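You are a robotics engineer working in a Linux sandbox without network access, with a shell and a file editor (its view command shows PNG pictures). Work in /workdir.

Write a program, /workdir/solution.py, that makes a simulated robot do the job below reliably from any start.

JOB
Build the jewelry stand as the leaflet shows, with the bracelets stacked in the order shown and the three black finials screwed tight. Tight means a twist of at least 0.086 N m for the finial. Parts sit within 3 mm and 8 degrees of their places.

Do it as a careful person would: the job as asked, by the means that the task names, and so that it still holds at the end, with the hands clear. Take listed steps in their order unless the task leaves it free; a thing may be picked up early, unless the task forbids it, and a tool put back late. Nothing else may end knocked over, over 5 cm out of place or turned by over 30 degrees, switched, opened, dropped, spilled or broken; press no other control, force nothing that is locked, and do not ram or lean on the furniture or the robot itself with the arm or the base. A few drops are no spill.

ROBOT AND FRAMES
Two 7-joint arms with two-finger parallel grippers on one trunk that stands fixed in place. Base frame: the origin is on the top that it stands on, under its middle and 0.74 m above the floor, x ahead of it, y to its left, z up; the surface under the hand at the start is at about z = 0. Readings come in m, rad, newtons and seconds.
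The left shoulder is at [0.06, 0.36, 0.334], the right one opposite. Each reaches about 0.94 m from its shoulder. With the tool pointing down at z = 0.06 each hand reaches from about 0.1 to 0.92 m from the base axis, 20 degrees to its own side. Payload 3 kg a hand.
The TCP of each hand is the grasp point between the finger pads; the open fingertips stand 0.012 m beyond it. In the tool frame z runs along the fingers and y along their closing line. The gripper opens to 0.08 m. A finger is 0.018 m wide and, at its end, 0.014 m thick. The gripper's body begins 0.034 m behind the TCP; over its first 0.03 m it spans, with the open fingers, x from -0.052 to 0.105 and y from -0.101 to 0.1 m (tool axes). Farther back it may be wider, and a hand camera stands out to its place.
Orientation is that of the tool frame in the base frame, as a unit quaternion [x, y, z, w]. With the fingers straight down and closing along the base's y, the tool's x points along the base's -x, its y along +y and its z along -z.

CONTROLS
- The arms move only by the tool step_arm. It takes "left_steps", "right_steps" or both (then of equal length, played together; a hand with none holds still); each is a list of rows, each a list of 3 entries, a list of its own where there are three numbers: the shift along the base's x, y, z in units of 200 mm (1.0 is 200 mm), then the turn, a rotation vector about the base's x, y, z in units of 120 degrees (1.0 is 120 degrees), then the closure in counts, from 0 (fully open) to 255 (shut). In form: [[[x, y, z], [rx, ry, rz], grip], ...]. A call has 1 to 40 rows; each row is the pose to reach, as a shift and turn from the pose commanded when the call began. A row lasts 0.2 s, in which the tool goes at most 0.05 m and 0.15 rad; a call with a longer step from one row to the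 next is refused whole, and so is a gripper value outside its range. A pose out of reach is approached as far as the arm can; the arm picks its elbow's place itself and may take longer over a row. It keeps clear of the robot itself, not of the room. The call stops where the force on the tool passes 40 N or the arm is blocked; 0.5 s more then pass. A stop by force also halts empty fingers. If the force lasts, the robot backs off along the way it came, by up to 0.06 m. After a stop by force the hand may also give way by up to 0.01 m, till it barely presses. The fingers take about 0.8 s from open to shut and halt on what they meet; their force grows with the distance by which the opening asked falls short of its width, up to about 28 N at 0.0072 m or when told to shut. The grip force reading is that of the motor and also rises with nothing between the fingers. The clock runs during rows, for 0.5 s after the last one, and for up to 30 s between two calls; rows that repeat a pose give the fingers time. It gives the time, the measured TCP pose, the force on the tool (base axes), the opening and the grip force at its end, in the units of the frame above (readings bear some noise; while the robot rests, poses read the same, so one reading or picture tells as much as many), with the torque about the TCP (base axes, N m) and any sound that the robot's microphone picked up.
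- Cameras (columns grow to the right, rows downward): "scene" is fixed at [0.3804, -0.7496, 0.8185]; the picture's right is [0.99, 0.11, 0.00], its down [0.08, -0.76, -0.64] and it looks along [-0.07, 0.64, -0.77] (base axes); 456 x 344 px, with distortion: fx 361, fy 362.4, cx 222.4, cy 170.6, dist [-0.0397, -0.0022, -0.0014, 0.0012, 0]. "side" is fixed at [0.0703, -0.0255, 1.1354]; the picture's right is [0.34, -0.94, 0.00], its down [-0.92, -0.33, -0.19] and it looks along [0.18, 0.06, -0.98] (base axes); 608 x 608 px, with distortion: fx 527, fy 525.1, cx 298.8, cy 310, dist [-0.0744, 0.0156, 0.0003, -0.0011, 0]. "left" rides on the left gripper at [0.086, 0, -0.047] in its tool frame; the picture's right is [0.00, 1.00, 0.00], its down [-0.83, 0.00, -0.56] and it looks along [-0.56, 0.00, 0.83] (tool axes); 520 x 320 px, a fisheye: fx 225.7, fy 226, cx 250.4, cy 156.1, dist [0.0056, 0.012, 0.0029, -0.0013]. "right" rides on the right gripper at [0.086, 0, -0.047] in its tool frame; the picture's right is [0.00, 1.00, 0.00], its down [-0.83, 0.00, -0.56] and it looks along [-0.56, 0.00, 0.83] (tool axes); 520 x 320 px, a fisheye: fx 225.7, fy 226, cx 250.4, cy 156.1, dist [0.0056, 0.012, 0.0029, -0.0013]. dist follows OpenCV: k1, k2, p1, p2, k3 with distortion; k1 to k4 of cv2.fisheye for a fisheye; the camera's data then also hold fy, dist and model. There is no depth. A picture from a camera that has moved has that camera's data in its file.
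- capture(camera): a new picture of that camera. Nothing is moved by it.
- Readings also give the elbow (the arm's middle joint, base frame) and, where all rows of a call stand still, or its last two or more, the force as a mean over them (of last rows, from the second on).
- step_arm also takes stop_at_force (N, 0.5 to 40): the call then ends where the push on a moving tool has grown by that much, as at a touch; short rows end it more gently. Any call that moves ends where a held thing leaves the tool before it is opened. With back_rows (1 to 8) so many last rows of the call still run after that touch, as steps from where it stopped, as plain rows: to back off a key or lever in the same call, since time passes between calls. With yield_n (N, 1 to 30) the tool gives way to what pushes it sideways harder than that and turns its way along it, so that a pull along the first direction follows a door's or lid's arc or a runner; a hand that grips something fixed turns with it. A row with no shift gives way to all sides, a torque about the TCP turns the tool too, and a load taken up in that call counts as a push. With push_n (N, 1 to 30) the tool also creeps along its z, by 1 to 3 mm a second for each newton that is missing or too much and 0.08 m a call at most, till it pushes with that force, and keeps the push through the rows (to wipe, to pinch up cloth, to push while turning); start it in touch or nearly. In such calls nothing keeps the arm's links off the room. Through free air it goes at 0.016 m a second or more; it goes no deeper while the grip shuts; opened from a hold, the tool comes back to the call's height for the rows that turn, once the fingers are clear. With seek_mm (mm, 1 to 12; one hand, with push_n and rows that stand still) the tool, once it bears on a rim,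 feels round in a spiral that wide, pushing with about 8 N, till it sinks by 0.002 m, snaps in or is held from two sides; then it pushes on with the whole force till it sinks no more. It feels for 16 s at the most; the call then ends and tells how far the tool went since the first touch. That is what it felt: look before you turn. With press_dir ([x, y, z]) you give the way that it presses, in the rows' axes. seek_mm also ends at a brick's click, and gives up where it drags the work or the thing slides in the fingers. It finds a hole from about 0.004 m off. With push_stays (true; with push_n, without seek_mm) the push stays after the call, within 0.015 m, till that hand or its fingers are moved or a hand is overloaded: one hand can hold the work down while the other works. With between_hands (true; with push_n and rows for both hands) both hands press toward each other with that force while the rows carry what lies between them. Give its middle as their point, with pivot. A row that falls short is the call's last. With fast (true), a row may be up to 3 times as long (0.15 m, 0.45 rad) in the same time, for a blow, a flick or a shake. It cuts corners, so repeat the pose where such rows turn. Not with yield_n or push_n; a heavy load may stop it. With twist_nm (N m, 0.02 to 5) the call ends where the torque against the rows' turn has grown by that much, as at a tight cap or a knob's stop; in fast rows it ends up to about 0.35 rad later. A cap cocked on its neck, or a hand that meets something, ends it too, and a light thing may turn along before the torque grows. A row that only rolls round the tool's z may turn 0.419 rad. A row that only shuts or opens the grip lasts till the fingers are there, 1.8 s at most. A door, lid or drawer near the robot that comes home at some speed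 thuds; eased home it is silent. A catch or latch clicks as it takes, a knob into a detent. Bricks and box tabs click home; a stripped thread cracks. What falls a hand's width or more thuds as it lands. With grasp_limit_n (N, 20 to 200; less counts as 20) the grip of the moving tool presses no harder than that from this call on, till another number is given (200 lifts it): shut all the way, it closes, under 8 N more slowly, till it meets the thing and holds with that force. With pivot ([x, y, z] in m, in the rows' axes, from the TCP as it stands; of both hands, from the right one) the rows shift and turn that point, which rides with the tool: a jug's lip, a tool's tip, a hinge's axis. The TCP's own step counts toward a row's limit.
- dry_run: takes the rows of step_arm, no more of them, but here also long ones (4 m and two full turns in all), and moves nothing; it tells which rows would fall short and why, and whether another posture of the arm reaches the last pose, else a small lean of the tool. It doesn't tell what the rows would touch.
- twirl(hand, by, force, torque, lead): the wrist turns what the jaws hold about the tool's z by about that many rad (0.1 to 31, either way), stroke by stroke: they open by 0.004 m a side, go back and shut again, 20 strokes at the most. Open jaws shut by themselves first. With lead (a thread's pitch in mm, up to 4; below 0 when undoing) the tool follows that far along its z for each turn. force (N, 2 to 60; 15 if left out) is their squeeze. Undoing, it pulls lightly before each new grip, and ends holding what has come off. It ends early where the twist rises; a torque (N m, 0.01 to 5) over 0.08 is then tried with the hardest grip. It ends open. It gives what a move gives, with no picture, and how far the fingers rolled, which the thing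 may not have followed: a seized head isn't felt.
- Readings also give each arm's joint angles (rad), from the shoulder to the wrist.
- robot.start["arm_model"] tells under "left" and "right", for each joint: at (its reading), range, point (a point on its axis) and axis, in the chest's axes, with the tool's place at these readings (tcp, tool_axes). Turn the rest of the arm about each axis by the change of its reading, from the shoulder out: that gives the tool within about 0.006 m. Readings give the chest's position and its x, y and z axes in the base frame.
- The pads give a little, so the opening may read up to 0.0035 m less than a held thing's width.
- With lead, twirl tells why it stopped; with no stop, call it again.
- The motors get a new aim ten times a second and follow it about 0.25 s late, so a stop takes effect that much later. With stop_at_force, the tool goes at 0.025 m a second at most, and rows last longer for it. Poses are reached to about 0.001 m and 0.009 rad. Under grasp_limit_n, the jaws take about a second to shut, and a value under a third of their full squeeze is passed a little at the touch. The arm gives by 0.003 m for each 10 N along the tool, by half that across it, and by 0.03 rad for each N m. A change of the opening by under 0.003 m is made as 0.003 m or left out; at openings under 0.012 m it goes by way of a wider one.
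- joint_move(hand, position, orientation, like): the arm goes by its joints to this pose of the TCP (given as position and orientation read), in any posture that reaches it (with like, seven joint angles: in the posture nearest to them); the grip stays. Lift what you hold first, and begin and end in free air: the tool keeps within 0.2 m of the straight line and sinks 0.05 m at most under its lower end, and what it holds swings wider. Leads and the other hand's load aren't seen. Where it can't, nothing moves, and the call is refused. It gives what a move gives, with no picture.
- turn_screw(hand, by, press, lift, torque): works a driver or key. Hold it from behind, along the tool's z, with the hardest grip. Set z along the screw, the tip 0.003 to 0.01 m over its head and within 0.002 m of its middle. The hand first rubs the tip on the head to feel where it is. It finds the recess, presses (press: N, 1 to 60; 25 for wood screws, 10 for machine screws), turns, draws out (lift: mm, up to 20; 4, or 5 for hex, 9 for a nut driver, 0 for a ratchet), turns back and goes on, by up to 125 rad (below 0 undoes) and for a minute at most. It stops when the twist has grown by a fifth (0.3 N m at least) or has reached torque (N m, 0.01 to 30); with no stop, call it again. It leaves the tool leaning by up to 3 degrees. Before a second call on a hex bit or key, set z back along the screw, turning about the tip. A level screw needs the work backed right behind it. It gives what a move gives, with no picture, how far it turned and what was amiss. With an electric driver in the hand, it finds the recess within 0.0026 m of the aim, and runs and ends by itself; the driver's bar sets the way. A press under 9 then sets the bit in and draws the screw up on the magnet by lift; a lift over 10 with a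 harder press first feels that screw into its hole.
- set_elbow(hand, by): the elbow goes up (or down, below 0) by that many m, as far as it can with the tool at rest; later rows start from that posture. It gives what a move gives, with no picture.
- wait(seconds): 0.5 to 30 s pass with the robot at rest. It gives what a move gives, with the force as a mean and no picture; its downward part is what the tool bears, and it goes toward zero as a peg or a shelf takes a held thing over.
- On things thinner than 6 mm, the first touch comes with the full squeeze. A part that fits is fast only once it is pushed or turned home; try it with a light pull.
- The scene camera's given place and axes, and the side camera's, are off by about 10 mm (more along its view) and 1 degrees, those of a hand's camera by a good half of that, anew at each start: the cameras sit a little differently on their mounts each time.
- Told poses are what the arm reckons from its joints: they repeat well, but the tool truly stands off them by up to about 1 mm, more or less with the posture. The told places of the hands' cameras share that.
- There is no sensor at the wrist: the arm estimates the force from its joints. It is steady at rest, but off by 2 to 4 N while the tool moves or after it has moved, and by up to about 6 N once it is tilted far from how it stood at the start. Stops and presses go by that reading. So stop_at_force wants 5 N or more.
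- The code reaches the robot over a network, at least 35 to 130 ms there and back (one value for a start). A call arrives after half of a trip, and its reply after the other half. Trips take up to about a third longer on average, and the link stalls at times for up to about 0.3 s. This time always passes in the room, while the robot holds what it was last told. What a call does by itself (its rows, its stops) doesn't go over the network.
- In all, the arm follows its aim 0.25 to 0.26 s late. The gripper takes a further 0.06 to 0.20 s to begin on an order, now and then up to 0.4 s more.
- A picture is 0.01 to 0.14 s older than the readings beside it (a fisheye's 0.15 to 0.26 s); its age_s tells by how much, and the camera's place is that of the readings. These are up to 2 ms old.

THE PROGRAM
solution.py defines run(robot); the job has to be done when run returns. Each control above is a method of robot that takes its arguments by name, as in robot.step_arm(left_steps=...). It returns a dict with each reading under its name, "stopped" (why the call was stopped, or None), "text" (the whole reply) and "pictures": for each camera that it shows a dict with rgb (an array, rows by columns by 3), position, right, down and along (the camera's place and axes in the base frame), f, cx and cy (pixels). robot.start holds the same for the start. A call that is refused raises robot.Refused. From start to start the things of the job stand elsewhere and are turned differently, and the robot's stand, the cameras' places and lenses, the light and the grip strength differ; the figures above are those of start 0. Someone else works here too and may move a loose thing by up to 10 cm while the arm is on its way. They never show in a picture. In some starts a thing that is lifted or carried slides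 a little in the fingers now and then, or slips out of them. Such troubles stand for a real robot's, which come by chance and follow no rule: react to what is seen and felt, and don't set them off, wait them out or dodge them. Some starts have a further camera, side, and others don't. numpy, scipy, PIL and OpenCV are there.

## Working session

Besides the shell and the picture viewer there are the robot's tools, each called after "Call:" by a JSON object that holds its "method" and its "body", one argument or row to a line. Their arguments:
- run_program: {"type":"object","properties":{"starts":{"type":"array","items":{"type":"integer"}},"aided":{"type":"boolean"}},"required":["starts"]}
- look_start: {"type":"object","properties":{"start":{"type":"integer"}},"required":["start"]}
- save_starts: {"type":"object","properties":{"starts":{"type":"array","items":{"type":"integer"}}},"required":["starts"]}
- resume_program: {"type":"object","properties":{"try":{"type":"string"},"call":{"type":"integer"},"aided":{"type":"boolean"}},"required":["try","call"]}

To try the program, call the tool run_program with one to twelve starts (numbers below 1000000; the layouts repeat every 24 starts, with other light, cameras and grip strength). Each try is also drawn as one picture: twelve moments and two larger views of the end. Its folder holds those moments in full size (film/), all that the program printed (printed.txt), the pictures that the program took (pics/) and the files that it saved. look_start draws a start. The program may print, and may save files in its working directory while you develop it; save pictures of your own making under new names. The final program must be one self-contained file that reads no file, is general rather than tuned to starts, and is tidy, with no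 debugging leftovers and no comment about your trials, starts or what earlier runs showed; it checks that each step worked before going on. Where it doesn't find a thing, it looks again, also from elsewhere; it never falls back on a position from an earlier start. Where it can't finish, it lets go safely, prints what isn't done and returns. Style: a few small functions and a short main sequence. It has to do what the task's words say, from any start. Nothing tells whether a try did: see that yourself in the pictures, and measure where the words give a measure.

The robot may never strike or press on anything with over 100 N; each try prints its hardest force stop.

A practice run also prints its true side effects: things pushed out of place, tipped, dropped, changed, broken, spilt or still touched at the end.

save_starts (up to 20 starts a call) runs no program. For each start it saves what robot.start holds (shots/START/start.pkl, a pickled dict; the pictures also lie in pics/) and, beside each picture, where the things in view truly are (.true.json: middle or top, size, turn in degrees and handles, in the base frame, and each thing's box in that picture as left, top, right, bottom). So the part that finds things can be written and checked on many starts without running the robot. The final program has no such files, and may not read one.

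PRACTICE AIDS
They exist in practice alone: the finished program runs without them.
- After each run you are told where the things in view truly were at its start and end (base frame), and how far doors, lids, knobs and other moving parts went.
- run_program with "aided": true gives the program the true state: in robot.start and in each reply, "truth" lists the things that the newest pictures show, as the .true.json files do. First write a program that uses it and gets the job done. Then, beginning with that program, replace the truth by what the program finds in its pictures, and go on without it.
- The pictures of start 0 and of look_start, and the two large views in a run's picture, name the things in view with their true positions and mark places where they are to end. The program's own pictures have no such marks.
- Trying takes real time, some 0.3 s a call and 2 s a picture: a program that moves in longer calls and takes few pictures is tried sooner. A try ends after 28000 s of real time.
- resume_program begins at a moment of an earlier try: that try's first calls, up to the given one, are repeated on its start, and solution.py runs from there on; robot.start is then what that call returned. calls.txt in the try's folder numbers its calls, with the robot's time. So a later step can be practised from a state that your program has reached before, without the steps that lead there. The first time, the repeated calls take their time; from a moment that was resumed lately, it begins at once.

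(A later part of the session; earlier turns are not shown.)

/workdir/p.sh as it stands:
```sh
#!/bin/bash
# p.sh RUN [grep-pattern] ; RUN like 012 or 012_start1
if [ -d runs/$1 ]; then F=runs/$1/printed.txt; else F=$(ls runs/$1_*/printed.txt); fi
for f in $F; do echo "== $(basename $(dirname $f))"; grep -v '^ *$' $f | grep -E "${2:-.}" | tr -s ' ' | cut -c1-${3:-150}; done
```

Call:
{"method": "run_program", "body": {
  "starts": [32,35,36,37,38,41,42,43,44,45,46,47]
}}

```text
start 32: the program ran to its end; ended at 1507 s after 817 calls; force stops 0; side effects: none; picture: runs/024_start32/film.png
truly, at the start (base frame, m): marble base middle [0.268, 0.204, 0.026], turned -102.0 degrees; bracelet column middle [0.402, -0.01, 0.042], turned 86.0 degrees; resin bracelet middle [0.081, -0.159, 0.008], turned 117.0 degrees; resin bracelet middle [0.205, -0.012, 0.014], turned -171.0 degrees; resin bracelet middle [0.283, -0.119, 0.014], turned -21.0 degrees; ring cone middle [0.416, 0.354, 0.035], turned 109.0 degrees; ring cone middle [0.396, 0.246, 0.035], turned -72.0 degrees; earring cup middle [0.416, 0.172, 0.015], turned 169.0 degrees; tall brass post middle [0.391, 0.455, 0.111], turned -90.0 degrees; necklace bar middle [0.445, 0.573, 0.015], turned -92.0 degrees; medium brass post middle [0.391, 0.51, 0.091], turned -90.0 degrees; necklace bar middle [0.267, 0.571, 0.015], turned 174.0 degrees; short brass post middle [0.391, 0.4, 0.071], turned -90.0 degrees; necklace bar middle [0.155, 0.49, 0.014], turned 25.0 degrees; finial middle [0.26, 0.642, 0.012], turned -116.0 degrees; finial middle [0.44, 0.487, 0.018], turned -3.0 degrees
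truly, at the end (base frame, m): marble base middle [0.268, 0.204, 0.026], turned -102.0 degrees; bracelet column middle [0.261, 0.296, 0.06], turned -179.0 degrees; resin bracelet middle [0.261, 0.297, 0.032], turned -77.0 degrees; resin bracelet middle [0.261, 0.296, 0.048], turned 86.0 degrees; resin bracelet middle [0.261, 0.295, 0.064], turned 11.0 degrees; ring cone middle [0.229, 0.176, 0.053], turned -99.0 degrees; ring cone middle [0.239, 0.223, 0.053], turned -9.0 degrees; earring cup middle [0.221, 0.115, 0.027], turned 110.0 degrees; tall brass post middle [0.334, 0.282, 0.129], turned -99.0 degrees; necklace bar middle [0.296, 0.106, 0.143], turned 76.0 degrees; medium brass post middle [0.315, 0.194, 0.109], turned 171.0 degrees; necklace bar middle [0.315, 0.194, 0.183], turned 77.0 degrees; short brass post middle [0.296, 0.106, 0.089], turned 170.0 degrees; necklace bar middle [0.334, 0.282, 0.223], turned -103.0 degrees; finial middle [0.296, 0.106, 0.155], turned -171.0 degrees; finial middle [0.315, 0.194, 0.195], turned -111.0 degrees

start 35: the program ran to its end; ended at 1754 s after 941 calls; force stops 0; side effects: none; picture: runs/024_start35/film.png
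truly, at the start (base frame, m): marble base middle [0.346, -0.1, 0.026], turned -90.0 degrees; bracelet column middle [0.441, -0.288, 0.042], turned 105.0 degrees; resin bracelet middle [0.286, -0.43, 0.014], turned -90.0 degrees; resin bracelet middle [0.257, -0.322, 0.014], turned 44.0 degrees; resin bracelet middle [0.46, -0.401, 0.014], turned 151.0 degrees; ring cone middle [0.467, 0.039, 0.035], turned -55.0 degrees; ring cone middle [0.462, -0.215, 0.035], turned 113.0 degrees; earring cup middle [0.467, -0.142, 0.015], turned -93.0 degrees; tall brass post middle [0.441, 0.155, 0.111], turned -90.0 degrees; necklace bar middle [0.237, 0.03, 0.015], turned 106.0 degrees; medium brass post middle [0.441, 0.21, 0.091], turned -90.0 degrees; necklace bar middle [0.334, 0.153, 0.023], turned -89.0 degrees; short brass post middle [0.441, 0.1, 0.071], turned -90.0 degrees; necklace bar middle [0.226, 0.208, 0.017], turned -40.0 degrees; finial middle [0.364, 0.256, 0.018], turned 115.0 degrees; finial middle [0.38, 0.132, 0.018], turned 151.0 degrees
truly, at the end (base frame, m): marble base middle [0.346, -0.1, 0.026], turned -90.0 degrees; bracelet column middle [0.32, -0.012, 0.06], turned 169.0 degrees; resin bracelet middle [0.32, -0.011, 0.032], turned 41.0 degrees; resin bracelet middle [0.321, -0.011, 0.048], turned -152.0 degrees; resin bracelet middle [0.321, -0.01, 0.064], turned 30.0 degrees; ring cone middle [0.315, -0.136, 0.053], turned 36.0 degrees; ring cone middle [0.315, -0.088, 0.053], turned 128.0 degrees; earring cup middle [0.318, -0.197, 0.027], turned -46.0 degrees; tall brass post middle [0.394, -0.01, 0.129], turned 92.0 degrees; necklace bar middle [0.395, -0.01, 0.223], turned -90.0 degrees; medium brass post middle [0.394, -0.1,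 0.109], turned -88.0 degrees; necklace bar middle [0.394, -0.1, 0.183], turned -90.0 degrees; short brass post middle [0.394, -0.19, 0.089], turned -87.0 degrees; necklace bar middle [0.394, -0.19, 0.143], turned -90.0 degrees; finial middle [0.394, -0.19, 0.155], turned 33.0 degrees; finial middle [0.394, -0.1, 0.195], turned 133.0 degrees

start 36: the program ran to its end; ended at 1652 s after 919 calls; force stops 0; side effects: none; picture: runs/024_start36/film.png
truly, at the start (base frame, m): marble base middle [0.346, -0.05, 0.026], turned -90.0 degrees; bracelet column middle [0.469, -0.248, 0.042], turned 75.0 degrees; resin bracelet middle [0.189, -0.339, 0.012], turned 79.0 degrees; resin bracelet middle [0.286, -0.265, 0.014], turned -90.0 degrees; resin bracelet middle [0.283, -0.478, 0.011], turned 77.0 degrees; ring cone middle [0.466, 0.05, 0.035], turned -90.0 degrees; ring cone middle [0.359, 0.122, 0.035], turned 151.0 degrees; earring cup middle [0.464, -0.125, 0.015], turned -90.0 degrees; tall brass post middle [0.441, 0.205, 0.111], turned -90.0 degrees; necklace bar middle [0.207, -0.014, 0.013], turned -98.0 degrees; medium brass post middle [0.441, 0.26, 0.091], turned -90.0 degrees; necklace bar middle [0.354, 0.224, 0.023], turned -55.0 degrees; short brass post middle [0.441, 0.15, 0.071], turned -90.0 degrees; necklace bar middle [0.469, 0.347, 0.015], turned -64.0 degrees; finial middle [0.21, 0.099, 0.016], turned -46.0 degrees; finial middle [0.378, 0.389, 0.012], turned 131.0 degrees
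truly, at the end (base frame, m): marble base middle [0.346, -0.05, 0.026], turned -90.0 degrees; bracelet column middle [0.32, 0.038, 0.06], turned 106.0 degrees; resin bracelet middle [0.32, 0.038, 0.032], turned 126.0 degrees; resin bracelet middle [0.321, 0.037, 0.048], turned -6.0 degrees; resin bracelet middle [0.321, 0.038, 0.064], turned 136.0 degrees; ring cone middle [0.313, -0.086, 0.053], turned -148.0 degrees; ring cone middle [0.314, -0.038, 0.053], turned 30.0 degrees; earring cup middle [0.318, -0.148, 0.027], turned -32.0 degrees; tall brass post middle [0.394, 0.04, 0.129], turned 93.0 degrees; necklace bar middle [0.394, 0.04, 0.223], turned -91.0 degrees; medium brass post middle [0.394, -0.05, 0.109], turned -178.0 degrees; necklace bar middle [0.394, -0.05, 0.183], turned -93.0 degrees; short brass post middle [0.394, -0.14, 0.089], turned -91.0 degrees; necklace bar middle [0.393, -0.141, 0.143], turned -90.0 degrees; finial middle [0.394, -0.05, 0.195], turned -119.0 degrees; finial middle [0.394, -0.14, 0.155], turned -8.0 degrees

start 37: the program ran to its end; ended at 1675 s after 955 calls; force stops 0; side effects: none; picture: runs/024_start37/film.png
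truly, at the start (base frame, m): marble base middle [0.346, 0.05, 0.026], turned -90.0 degrees; bracelet column middle [0.467, -0.128, 0.042], turned -109.0 degrees; resin bracelet middle [0.126, -0.152, 0.008], turned -31.0 degrees; resin bracelet middle [0.25, -0.304, 0.014], turned -105.0 degrees; resin bracelet middle [0.455, -0.346, 0.014], turned -78.0 degrees; ring cone middle [0.48, 0.17, 0.035], turned -17.0 degrees; ring cone middle [0.458, 0.041, 0.035], turned 127.0 degrees; earring cup middle [0.464, -0.025, 0.015], turned -90.0 degrees; tall brass post middle [0.441, 0.305, 0.111], turned -90.0 degrees; necklace bar middle [0.235, 0.316, 0.019], turned -58.0 degrees; medium brass post middle [0.441, 0.36, 0.091], turned -90.0 degrees; necklace bar middle [0.306, 0.29, 0.023], turned -90.0 degrees; short brass post middle [0.441, 0.25, 0.071], turned -90.0 degrees; necklace bar middle [0.379, 0.317, 0.022], turned 130.0 degrees; finial middle [0.398, 0.484, 0.012], turned -86.0 degrees; finial middle [0.317, 0.447, 0.018], turned -126.0 degrees
truly, at the end (base frame, m): marble base middle [0.346, 0.05, 0.026], turned -90.0 degrees; bracelet column middle [0.32, 0.139, 0.06], turned -52.0 degrees; resin bracelet middle [0.319, 0.138, 0.032], turned -58.0 degrees; resin bracelet middle [0.319, 0.138, 0.048], turned -133.0 degrees; resin bracelet middle [0.321, 0.138, 0.064], turned -49.0 degrees; ring cone middle [0.314, 0.062, 0.053], turned -48.0 degrees; ring cone middle [0.314, 0.014, 0.053], turned 97.0 degrees; earring cup middle [0.318, -0.047, 0.027], turned -65.0 degrees; tall brass post middle [0.394, 0.14, 0.129], turned -87.0 degrees; necklace bar middle [0.394, 0.141, 0.223], turned -89.0 degrees; medium brass post middle [0.394, 0.05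, 0.109], turned -179.0 degrees; necklace bar middle [0.394, 0.05, 0.183], turned -90.0 degrees; short brass post middle [0.394, -0.04, 0.089], turned -178.0 degrees; necklace bar middle [0.394, -0.04, 0.143], turned -93.0 degrees; finial middle [0.394, -0.04, 0.155], turned 122.0 degrees; finial middle [0.394, 0.05, 0.195], turned 103.0 degrees

start 38: the program ran to its end; ended at 1647 s after 895 calls; force stops 0; side effects: none; picture: runs/024_start38/film.png
truly, at the start (base frame, m): marble base middle [0.346, 0.05, 0.026], turned -90.0 degrees; bracelet column middle [0.4, -0.145, 0.042], turned -62.0 degrees; resin bracelet middle [0.172, -0.223, 0.008], turned 98.0 degrees; resin bracelet middle [0.286, -0.165, 0.014], turned -90.0 degrees; resin bracelet middle [0.481, -0.257, 0.014], turned -108.0 degrees; ring cone middle [0.466, 0.15, 0.035], turned -90.0 degrees; ring cone middle [0.471, 0.069, 0.035], turned -91.0 degrees; earring cup middle [0.464, -0.025, 0.015], turned -90.0 degrees; tall brass post middle [0.441, 0.305, 0.111], turned -90.0 degrees; necklace bar middle [0.216, 0.283, 0.017], turned 62.0 degrees; medium brass post middle [0.441, 0.36, 0.091], turned -90.0 degrees; necklace bar middle [0.306, 0.29, 0.023], turned -90.0 degrees; short brass post middle [0.441, 0.25, 0.071], turned -90.0 degrees; necklace bar middle [0.502, 0.395, 0.014], turned 65.0 degrees; finial middle [0.226, 0.12, 0.018], turned -107.0 degrees; finial middle [0.339, 0.504, 0.012], turned 37.0 degrees
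truly, at the end (base frame, m): marble base middle [0.346, 0.05, 0.026], turned -90.0 degrees; bracelet column middle [0.32, 0.138, 0.06], turned 7.0 degrees; resin bracelet middle [0.321, 0.138, 0.032], turned 50.0 degrees; resin bracelet middle [0.321, 0.138, 0.048], turned 116.0 degrees; resin bracelet middle [0.321, 0.139, 0.064], turned -19.0 degrees; ring cone middle [0.314, 0.062, 0.053], turned -104.0 degrees; ring cone middle [0.314, 0.014, 0.053], turned -164.0 degrees; earring cup middle [0.319, -0.047, 0.027], turned -48.0 degrees; tall brass post middle [0.394, 0.14, 0.129], turned -88.0 degrees; necklace bar middle [0.394, 0.14, 0.223], turned -90.0 degrees; medium brass post middle [0.394, 0.05, 0.109], turned -177.0 degrees; necklace bar middle [0.394, 0.05, 0.183], turned -90.0 degrees; short brass post middle [0.394, -0.04, 0.089], turned 177.0 degrees; necklace bar middle [0.394, -0.04, 0.143], turned 91.0 degrees; finial middle [0.394, 0.14, 0.235], turned -98.0 degrees; finial middle [0.394, 0.05, 0.195], turned -144.0 degrees

start 41: the program ran to its end; ended at 1902 s after 1021 calls; force stops 0; side effects: none; picture: runs/024_start41/film.png
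truly, at the start (base frame, m): marble base middle [0.346, 0.05, 0.026], turned -90.0 degrees; bracelet column middle [0.365, -0.172, 0.042], turned 36.0 degrees; resin bracelet middle [0.286, -0.28, 0.014], turned -90.0 degrees; resin bracelet middle [0.217, -0.176, 0.014], turned 71.0 degrees; resin bracelet middle [0.481, -0.31, 0.014], turned 81.0 degrees; ring cone middle [0.476, 0.113, 0.035], turned -104.0 degrees; ring cone middle [0.466, 0.054, 0.035], turned -143.0 degrees; earring cup middle [0.464, -0.025, 0.015], turned -90.0 degrees; tall brass post middle [0.441, 0.305, 0.111], turned -90.0 degrees; necklace bar middle [0.229, 0.235, 0.015], turned -2.0 degrees; medium brass post middle [0.441, 0.36, 0.091], turned -90.0 degrees; necklace bar middle [0.258, 0.47, 0.013], turned 156.0 degrees; short brass post middle [0.441, 0.25, 0.071], turned -90.0 degrees; necklace bar middle [0.38, 0.361, 0.02], turned -116.0 degrees; finial middle [0.2, 0.333, 0.012], turned -15.0 degrees; finial middle [0.243, 0.081, 0.018], turned 111.0 degrees
truly, at the end (base frame, m): marble base middle [0.346, 0.05, 0.026], turned -90.0 degrees; bracelet column middle [0.321, 0.138, 0.06], turned -112.0 degrees; resin bracelet middle [0.32, 0.138, 0.032], turned 121.0 degrees; resin bracelet middle [0.32, 0.137, 0.048], turned -79.0 degrees; resin bracelet middle [0.32, 0.138, 0.064], turned -145.0 degrees; ring cone middle [0.314, 0.014, 0.053], turned 169.0 degrees; ring cone middle [0.314, 0.062, 0.053], turned 142.0 degrees; earring cup middle [0.318, -0.048, 0.027], turned -26.0 degrees; tall brass post middle [0.383, 0.012, 0.142], turned -14.0 degrees; necklace bar middle [0.338, 0.031, 0.061], turned -15.0 degrees; medium brass post middle [0.393, 0.051, 0.109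], turned 178.0 degrees; necklace bar middle [0.392, 0.051, 0.183], turned -95.0 degrees; short brass post middle [0.395, -0.04, 0.089], turned 180.0 degrees; necklace bar middle [0.397, -0.04, 0.143], turned 85.0 degrees; finial middle [0.332, 0.033, 0.05], turned 31.0 degrees; finial middle [0.392, 0.051, 0.195], turned -4.0 degrees

start 42: the program ran to its end; ended at 1558 s after 855 calls; force stops 0; side effects: none; picture: runs/024_start42/film.png
truly, at the start (base frame, m): marble base middle [0.346, 0.15, 0.026], turned -90.0 degrees; bracelet column middle [0.409, -0.069, 0.042], turned -52.0 degrees; resin bracelet middle [0.286, -0.18, 0.014], turned -90.0 degrees; resin bracelet middle [0.144, -0.138, 0.008], turned 38.0 degrees; resin bracelet middle [0.455, -0.208, 0.014], turned -160.0 degrees; ring cone middle [0.399, 0.342, 0.035], turned 18.0 degrees; ring cone middle [0.485, 0.018, 0.035], turned -173.0 degrees; earring cup middle [0.464, 0.075, 0.015], turned -90.0 degrees; tall brass post middle [0.441, 0.405, 0.111], turned -90.0 degrees; necklace bar middle [0.221, 0.318, 0.015], turned 87.0 degrees; medium brass post middle [0.441, 0.46, 0.091], turned -90.0 degrees; necklace bar middle [0.337, 0.559, 0.014], turned 87.0 degrees; short brass post middle [0.441, 0.35, 0.071], turned -90.0 degrees; necklace bar middle [0.314, 0.406, 0.015], turned -169.0 degrees; finial middle [0.432, 0.511, 0.018], turned -136.0 degrees; finial middle [0.209, 0.491, 0.016], turned 79.0 degrees
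truly, at the end (base frame, m): marble base middle [0.346, 0.15, 0.026], turned -90.0 degrees; bracelet column middle [0.32, 0.239, 0.06], turned 8.0 degrees; resin bracelet middle [0.32, 0.239, 0.032], turned 100.0 degrees; resin bracelet middle [0.319, 0.238, 0.048], turned 42.0 degrees; resin bracelet middle [0.32, 0.239, 0.064], turned -175.0 degrees; ring cone middle [0.314, 0.162, 0.053], turned 76.0 degrees; ring cone middle [0.314, 0.114, 0.053], turned 155.0 degrees; earring cup middle [0.318, 0.053, 0.027], turned -161.0 degrees; tall brass post middle [0.394, 0.24, 0.129], turned 93.0 degrees; necklace bar middle [0.394, 0.24, 0.223], turned 89.0 degrees; medium brass post middle [0.394, 0.15, 0.109], turned 2.0 degrees; necklace bar middle [0.394, 0.06, 0.143], turned 89.0 degrees; short brass post middle [0.394, 0.06, 0.089], turned 2.0 degrees; necklace bar middle [0.394, 0.151, 0.183], turned 88.0 degrees; finial middle [0.394, 0.15, 0.195], turned -151.0 degrees; finial middle [0.394, 0.24, 0.235], turned -70.0 degrees

start 43: the program ran to its end; ended at 2416 s after 1427 calls; force stops 3, the hardest at 66 N; side effects: none; picture: runs/024_start43/film.png
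truly, at the start (base frame, m): marble base middle [0.346, 0.0, 0.026], turned -90.0 degrees; bracelet column middle [0.469, -0.179, 0.042], turned -96.0 degrees; resin bracelet middle [0.191, -0.349, 0.012], turned 74.0 degrees; resin bracelet middle [0.12, -0.217, 0.008], turned -65.0 degrees; resin bracelet middle [0.486, -0.298, 0.014], turned -5.0 degrees; ring cone middle [0.455, 0.093, 0.035], turned 158.0 degrees; ring cone middle [0.466, 0.03, 0.035], turned -90.0 degrees; earring cup middle [0.466, -0.047, 0.015], turned 9.0 degrees; tall brass post middle [0.441, 0.255, 0.111], turned -90.0 degrees; necklace bar middle [0.23, 0.212, 0.015], turned -135.0 degrees; medium brass post middle [0.441, 0.31, 0.091], turned -90.0 degrees; necklace bar middle [0.28, 0.434, 0.009], turned 179.0 degrees; short brass post middle [0.441, 0.2, 0.071], turned -90.0 degrees; necklace bar middle [0.356, 0.24, 0.023], turned -90.0 degrees; finial middle [0.199, 0.334, 0.012], turned -52.0 degrees; finial middle [0.313, 0.302, 0.018], turned 174.0 degrees
truly, at the end (base frame, m): marble base middle [0.345, 0.0, 0.026], turned -90.0 degrees; bracelet column middle [0.319, 0.088, 0.06], turned -78.0 degrees; resin bracelet middle [0.319, 0.088, 0.032], turned 122.0 degrees; resin bracelet middle [0.32, 0.084, 0.048], turned 8.0 degrees; resin bracelet middle [0.316, 0.085, 0.064], turned 128.0 degrees; ring cone middle [0.313, 0.012, 0.053], turned 134.0 degrees; ring cone middle [0.314, -0.036, 0.053], turned 166.0 degrees; earring cup middle [0.317, -0.098, 0.027], turned 41.0 degrees; tall brass post middle [0.291, -0.162, 0.023], turned 111.0 degrees; necklace bar middle [0.378, -0.128, 0.036], turned -68.0 degrees; medium brass post middle [0.394, 0.0, 0.109],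 turned 180.0 degrees; necklace bar middle [0.394, 0.0, 0.183], turned 89.0 degrees; short brass post middle [0.393, -0.09, 0.089], turned 180.0 degrees; necklace bar middle [0.393, -0.09, 0.143], turned -93.0 degrees; finial middle [0.39, -0.124, 0.037], turned -72.0 degrees; finial middle [0.394, 0.0, 0.195], turned 155.0 degrees

start 44: the program ran to its end; ended at 1530 s after 810 calls; force stops 0; side effects: none; picture: runs/024_start44/film.png
truly, at the start (base frame, m): marble base middle [0.346, 0.15, 0.026], turned -90.0 degrees; bracelet column middle [0.471, -0.01, 0.042], turned -86.0 degrees; resin bracelet middle [0.269, -0.17, 0.014], turned -117.0 degrees; resin bracelet middle [0.286, -0.065, 0.014], turned -90.0 degrees; resin bracelet middle [0.438, -0.161, 0.014], turned -157.0 degrees; ring cone middle [0.398, 0.319, 0.035], turned -168.0 degrees; ring cone middle [0.402, 0.371, 0.035], turned -61.0 degrees; earring cup middle [0.462, 0.126, 0.015], turned -7.0 degrees; tall brass post middle [0.441, 0.405, 0.111], turned -90.0 degrees; necklace bar middle [0.309, 0.549, 0.015], turned -9.0 degrees; medium brass post middle [0.441, 0.46, 0.091], turned -90.0 degrees; necklace bar middle [0.306, 0.39, 0.023], turned -90.0 degrees; short brass post middle [0.441, 0.35, 0.071], turned -90.0 degrees; necklace bar middle [0.493, 0.528, 0.015], turned 37.0 degrees; finial middle [0.204, 0.461, 0.012], turned -52.0 degrees; finial middle [0.227, 0.604, 0.012], turned 160.0 degrees
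truly, at the end (base frame, m): marble base middle [0.346, 0.15, 0.026], turned -90.0 degrees; bracelet column middle [0.32, 0.238, 0.06], turned 99.0 degrees; resin bracelet middle [0.32, 0.237, 0.032], turned -88.0 degrees; resin bracelet middle [0.321, 0.237, 0.048], turned -63.0 degrees; resin bracelet middle [0.321, 0.239, 0.064], turned 67.0 degrees; ring cone middle [0.314, 0.162, 0.053], turned -110.0 degrees; ring cone middle [0.314, 0.114, 0.053], turned 51.0 degrees; earring cup middle [0.318, 0.052, 0.027], turned -68.0 degrees; tall brass post middle [0.394, 0.24, 0.129], turned 92.0 degrees; necklace bar middle [0.394, 0.24, 0.223], turned -93.0 degrees; medium brass post middle [0.394, 0.15, 0.109], turned 0.0 degrees; necklace bar middle [0.394, 0.06, 0.143], turned -93.0 degrees; short brass post middle [0.394, 0.06, 0.089], turned -178.0 degrees; necklace bar middle [0.394, 0.15, 0.183], turned 89.0 degrees; finial middle [0.394, 0.24, 0.235], turned -122.0 degrees; finial middle [0.394, 0.15, 0.195], turned 32.0 degrees

start 45: the program ran to its end; ended at 1427 s after 803 calls; force stops 0; side effects: none; picture: runs/024_start45/film.png
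truly, at the start (base frame, m): marble base middle [0.322, 0.131, 0.026], turned -101.0 degrees; bracelet column middle [0.472, -0.058, 0.042], turned -91.0 degrees; resin bracelet middle [0.197, -0.225, 0.012], turned 41.0 degrees; resin bracelet middle [0.131, -0.11, 0.008], turned -9.0 degrees; resin bracelet middle [0.406, -0.188, 0.014], turned -21.0 degrees; ring cone middle [0.473, 0.225, 0.035], turned -176.0 degrees; ring cone middle [0.364, -0.064, 0.035], turned -83.0 degrees; earring cup middle [0.464, 0.075, 0.015], turned -90.0 degrees; tall brass post middle [0.441, 0.405, 0.111], turned -90.0 degrees; necklace bar middle [0.217, 0.455, 0.015], turned -111.0 degrees; medium brass post middle [0.441, 0.46, 0.091], turned -90.0 degrees; necklace bar middle [0.342, 0.554, 0.014], turned 11.0 degrees; short brass post middle [0.441, 0.35, 0.071], turned -90.0 degrees; necklace bar middle [0.33, 0.435, 0.022], turned -145.0 degrees; finial middle [0.476, 0.422, 0.018], turned -78.0 degrees; finial middle [0.205, 0.586, 0.012], turned 41.0 degrees
truly, at the end (base frame, m): marble base middle [0.322, 0.131, 0.026], turned -101.0 degrees; bracelet column middle [0.314, 0.223, 0.06], turned -28.0 degrees; resin bracelet middle [0.314, 0.222, 0.032], turned 11.0 degrees; resin bracelet middle [0.314, 0.223, 0.048], turned -23.0 degrees; resin bracelet middle [0.315, 0.223, 0.064], turned -80.0 degrees; ring cone middle [0.284, 0.102, 0.053], turned 82.0 degrees; ring cone middle [0.293, 0.149, 0.053], turned -64.0 degrees; earring cup middle [0.275, 0.041, 0.027], turned -164.0 degrees; tall brass post middle [0.387, 0.21, 0.129], turned -100.0 degrees; necklace bar middle [0.386, 0.21, 0.223], turned 79.0 degrees; medium brass post middle [0.369, 0.122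, 0.109], turned -9.0 degrees; necklace bar middle [0.352, 0.033, 0.143], turned -103.0 degrees; short brass post middle [0.352, 0.034, 0.089], turned -9.0 degrees; necklace bar middle [0.369, 0.122, 0.183], turned 76.0 degrees; finial middle [0.369, 0.122, 0.195], turned 165.0 degrees; finial middle [0.387, 0.21, 0.235], turned -106.0 degrees

start 46: the program ran to its end; ended at 1406 s after 776 calls; force stops 0; side effects: none; picture: runs/024_start46/film.png
truly, at the start (base frame, m): marble base middle [0.346, -0.05, 0.026], turned -90.0 degrees; bracelet column middle [0.47, -0.265, 0.042], turned 171.0 degrees; resin bracelet middle [0.234, -0.399, 0.014], turned -119.0 degrees; resin bracelet middle [0.266, -0.264, 0.014], turned -150.0 degrees; resin bracelet middle [0.403, -0.4, 0.014], turned 79.0 degrees; ring cone middle [0.478, -0.049, 0.035], turned 23.0 degrees; ring cone middle [0.481, -0.185, 0.035], turned 140.0 degrees; earring cup middle [0.469, 0.03, 0.015], turned 13.0 degrees; tall brass post middle [0.441, 0.205, 0.111], turned -90.0 degrees; necklace bar middle [0.427, 0.346, 0.015], turned 99.0 degrees; medium brass post middle [0.441, 0.26, 0.091], turned -90.0 degrees; necklace bar middle [0.321, 0.213, 0.023], turned 103.0 degrees; short brass post middle [0.441, 0.15, 0.071], turned -90.0 degrees; necklace bar middle [0.223, 0.301, 0.015], turned -142.0 degrees; finial middle [0.488, 0.206, 0.018], turned -22.0 degrees; finial middle [0.288, 0.405, 0.012], turned -92.0 degrees
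truly, at the end (base frame, m): marble base middle [0.346, -0.05, 0.026], turned -90.0 degrees; bracelet column middle [0.32, 0.038, 0.06], turned -176.0 degrees; resin bracelet middle [0.32, 0.038, 0.032], turned 133.0 degrees; resin bracelet middle [0.32, 0.037, 0.048], turned -59.0 degrees; resin bracelet middle [0.32, 0.039, 0.064], turned 134.0 degrees; ring cone middle [0.314, -0.038, 0.053], turned 53.0 degrees; ring cone middle [0.314, -0.086, 0.053], turned -120.0 degrees; earring cup middle [0.318, -0.149, 0.027], turned -65.0 degrees; tall brass post middle [0.394, 0.04, 0.129], turned -87.0 degrees; necklace bar middle [0.394, -0.14, 0.143], turned 87.0 degrees; medium brass post middle [0.394, -0.05, 0.109], turned -178.0 degrees; necklace bar middle [0.394, -0.05, 0.183], turned 87.0 degrees; short brass post middle [0.394, -0.14, 0.089], turned -88.0 degrees; necklace bar middle [0.394, 0.04, 0.223], turned 90.0 degrees; finial middle [0.394, -0.14, 0.155], turned 45.0 degrees; finial middle [0.394, 0.04, 0.235], turned -24.0 degrees

start 47: the program ran to its end; ended at 1046 s after 705 calls; force stops 0; side effects: none; picture: runs/024_start47/film.png
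truly, at the start (base frame, m): marble base middle [0.296, 0.0, 0.026], turned -90.0 degrees; bracelet column middle [0.328, -0.218, 0.042], turned 146.0 degrees; resin bracelet middle [0.206, -0.319, 0.014], turned -180.0 degrees; resin bracelet middle [0.236, -0.215, 0.014], turned -90.0 degrees; resin bracelet middle [0.428, -0.312, 0.014], turned 178.0 degrees; ring cone middle [0.423, 0.074, 0.035], turned -97.0 degrees; ring cone middle [0.416, 0.03, 0.035], turned -90.0 degrees; earring cup middle [0.415, -0.107, 0.015], turned -102.0 degrees; tall brass post middle [0.391, 0.255, 0.111], turned -90.0 degrees; necklace bar middle [0.252, 0.262, 0.015], turned 178.0 degrees; medium brass post middle [0.391, 0.31, 0.091], turned -90.0 degrees; necklace bar middle [0.269, 0.388, 0.015], turned 89.0 degrees; short brass post middle [0.391, 0.2, 0.071], turned -90.0 degrees; necklace bar middle [0.151, 0.145, 0.014], turned -173.0 degrees; finial middle [0.195, 0.059, 0.018], turned 82.0 degrees; finial middle [0.151, 0.216, 0.012], turned -173.0 degrees
truly, at the end (base frame, m): marble base middle [0.296, 0.0, 0.026], turned -90.0 degrees; bracelet column middle [0.27, 0.088, 0.06], turned -132.0 degrees; resin bracelet middle [0.272, 0.088, 0.032], turned -92.0 degrees; resin bracelet middle [0.271, 0.088, 0.048], turned 122.0 degrees; resin bracelet middle [0.271, 0.088, 0.064], turned -136.0 degrees; ring cone middle [0.264, -0.036, 0.053], turned -141.0 degrees; ring cone middle [0.264, 0.012, 0.053], turned 179.0 degrees; earring cup middle [0.267, -0.098, 0.027], turned -73.0 degrees; tall brass post middle [0.344, 0.09, 0.129], turned 90.0 degrees; necklace bar middle [0.232, -0.251, 0.015], turned 121.0 degrees; medium brass post middle [0.344, 0.0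, 0.109], turned 179.0 degrees; necklace bar middle [0.345, 0.0, 0.183], turned 89.0 degrees; short brass post middle [0.344, -0.09, 0.089], turned 180.0 degrees; necklace bar middle [0.344, -0.09, 0.143], turned -90.0 degrees; finial middle [0.195, 0.059, 0.018], turned 82.0 degrees; finial middle [0.151, 0.216, 0.012], turned -173.0 degrees
```

```bash
cd /workdir; ./p.sh 024 'Trying|Not done|Error|Trace|##' 130 | sed 's/Trying again: the //' | uniq -c | tr -s ' ' | head -70
```

```text
 1 == 024_start32
 1 == 024_start35
 1 cup slipped out of the fingers.
 1 yellow bracelet slipped out of the fingers.
 1 == 024_start36
 1 bar is not where it was.
 1 == 024_start37
 1 fingers missed the bar.
 1 finial slipped out of the fingers.
 1 == 024_start38
 1 finial has moved.
 1 == 024_start41
 1 -0.02 0.01 0.02 0.02 0.08 0.00 -0.02 -0.01 0.00 0.03 0.10 0.02 0.10 0.00 0.02 0.00 -0.01 -0.02 -0.01 0.00 0.00 0.00 0.01 0.02 0.02
 1 finial is not on its stud.
 1 finial slipped out of the fingers.
 9 Trying again: no finial is in sight and within reach.
 1 Not done: the finial could not be fitted. Still to be fitted: finial.
 1 == 024_start42
 1 == 024_start43
 1 yellow bracelet has moved.
 1 -0.02 0.00 0.01 0.00 0.01 0.01 0.02 0.00 0.00 0.01 0.01 0.02 0.00 0.01 0.00 0.22 0.02 0.02 -0.03 0.19 -0.01 -0.01 0.08 0.07 0.02 0
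 1 finial is not on its stud.
 1 left arm stopped on its way.
 3 finial slipped out of the fingers.
 2 fingers met something on their way down to the finial.
 2 right arm stopped on its way.
 1 finial slipped out of the fingers.
 1 fingers missed the finial.
 1 Not done: the finial could not be fitted. Still to be fitted: finial.
 1 == 024_start44
 1 == 024_start45
 1 == 024_start46
 1 == 024_start47
 1 column slipped out of the fingers.
 1 cup slipped out of the fingers.
 1 bar slipped out of the fingers.
 1 ## left step_arm t994 v153 left hand out of reach, approached as far as the arm can: row 2 (row 2: the arm would meet the robot's
 1 ## left step_arm t998 v154 left joints allow a turn about the tool's z of: [1.222, -4.189] | the left forearm leant on something,
 1 fingers met something on their way down to the bar.
 9 left arm has no clear way.
 1 Not done: the bar could not be fitted. Still to be fitted: bar, finial.
 3 left arm has no clear way.
 1 Not done: the hands are not parked, as the left arm has no clear way.
```

```bash
cd /workdir && wc -l src/* && cat build.sh p.sh
```

```text
   91 src/00_head.py
  150 src/10_shapes.py
   36 src/15_kinds.py
  187 src/20_vision.py
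   70 src/30_kin.py
  113 src/40_arm.py
  156 src/50_room.py
  314 src/60_bench.py
  235 src/70_handling.py
   35 src/80_fit.py
  316 src/82_work.py
   33 src/90_main.py
 1736 total
#!/bin/bash
# build.sh dev.py eX.py: dev build ; build.sh (no args): final build without the # DEV lines
cd /workdir
if [ $# = 0 ]; then cat src/[0-9]*.py | grep -v '# DEV$' > solution.py; else cat src/[0-9]*.py $@ > solution.py; fi
python3 -m py_compile solution.py && wc -l solution.py
#!/bin/bash
# p.sh RUN [grep-pattern] ; RUN like 012 or 012_start1
if [ -d runs/$1 ]; then F=runs/$1/printed.txt; else F=$(ls runs/$1_*/printed.txt); fi
for f in $F; do echo "== $(basename $(dirname $f))"; grep -v '^ *$' $f | grep -E "${2:-.}" | tr -s ' ' | cut -c1-${3:-150}; done
```

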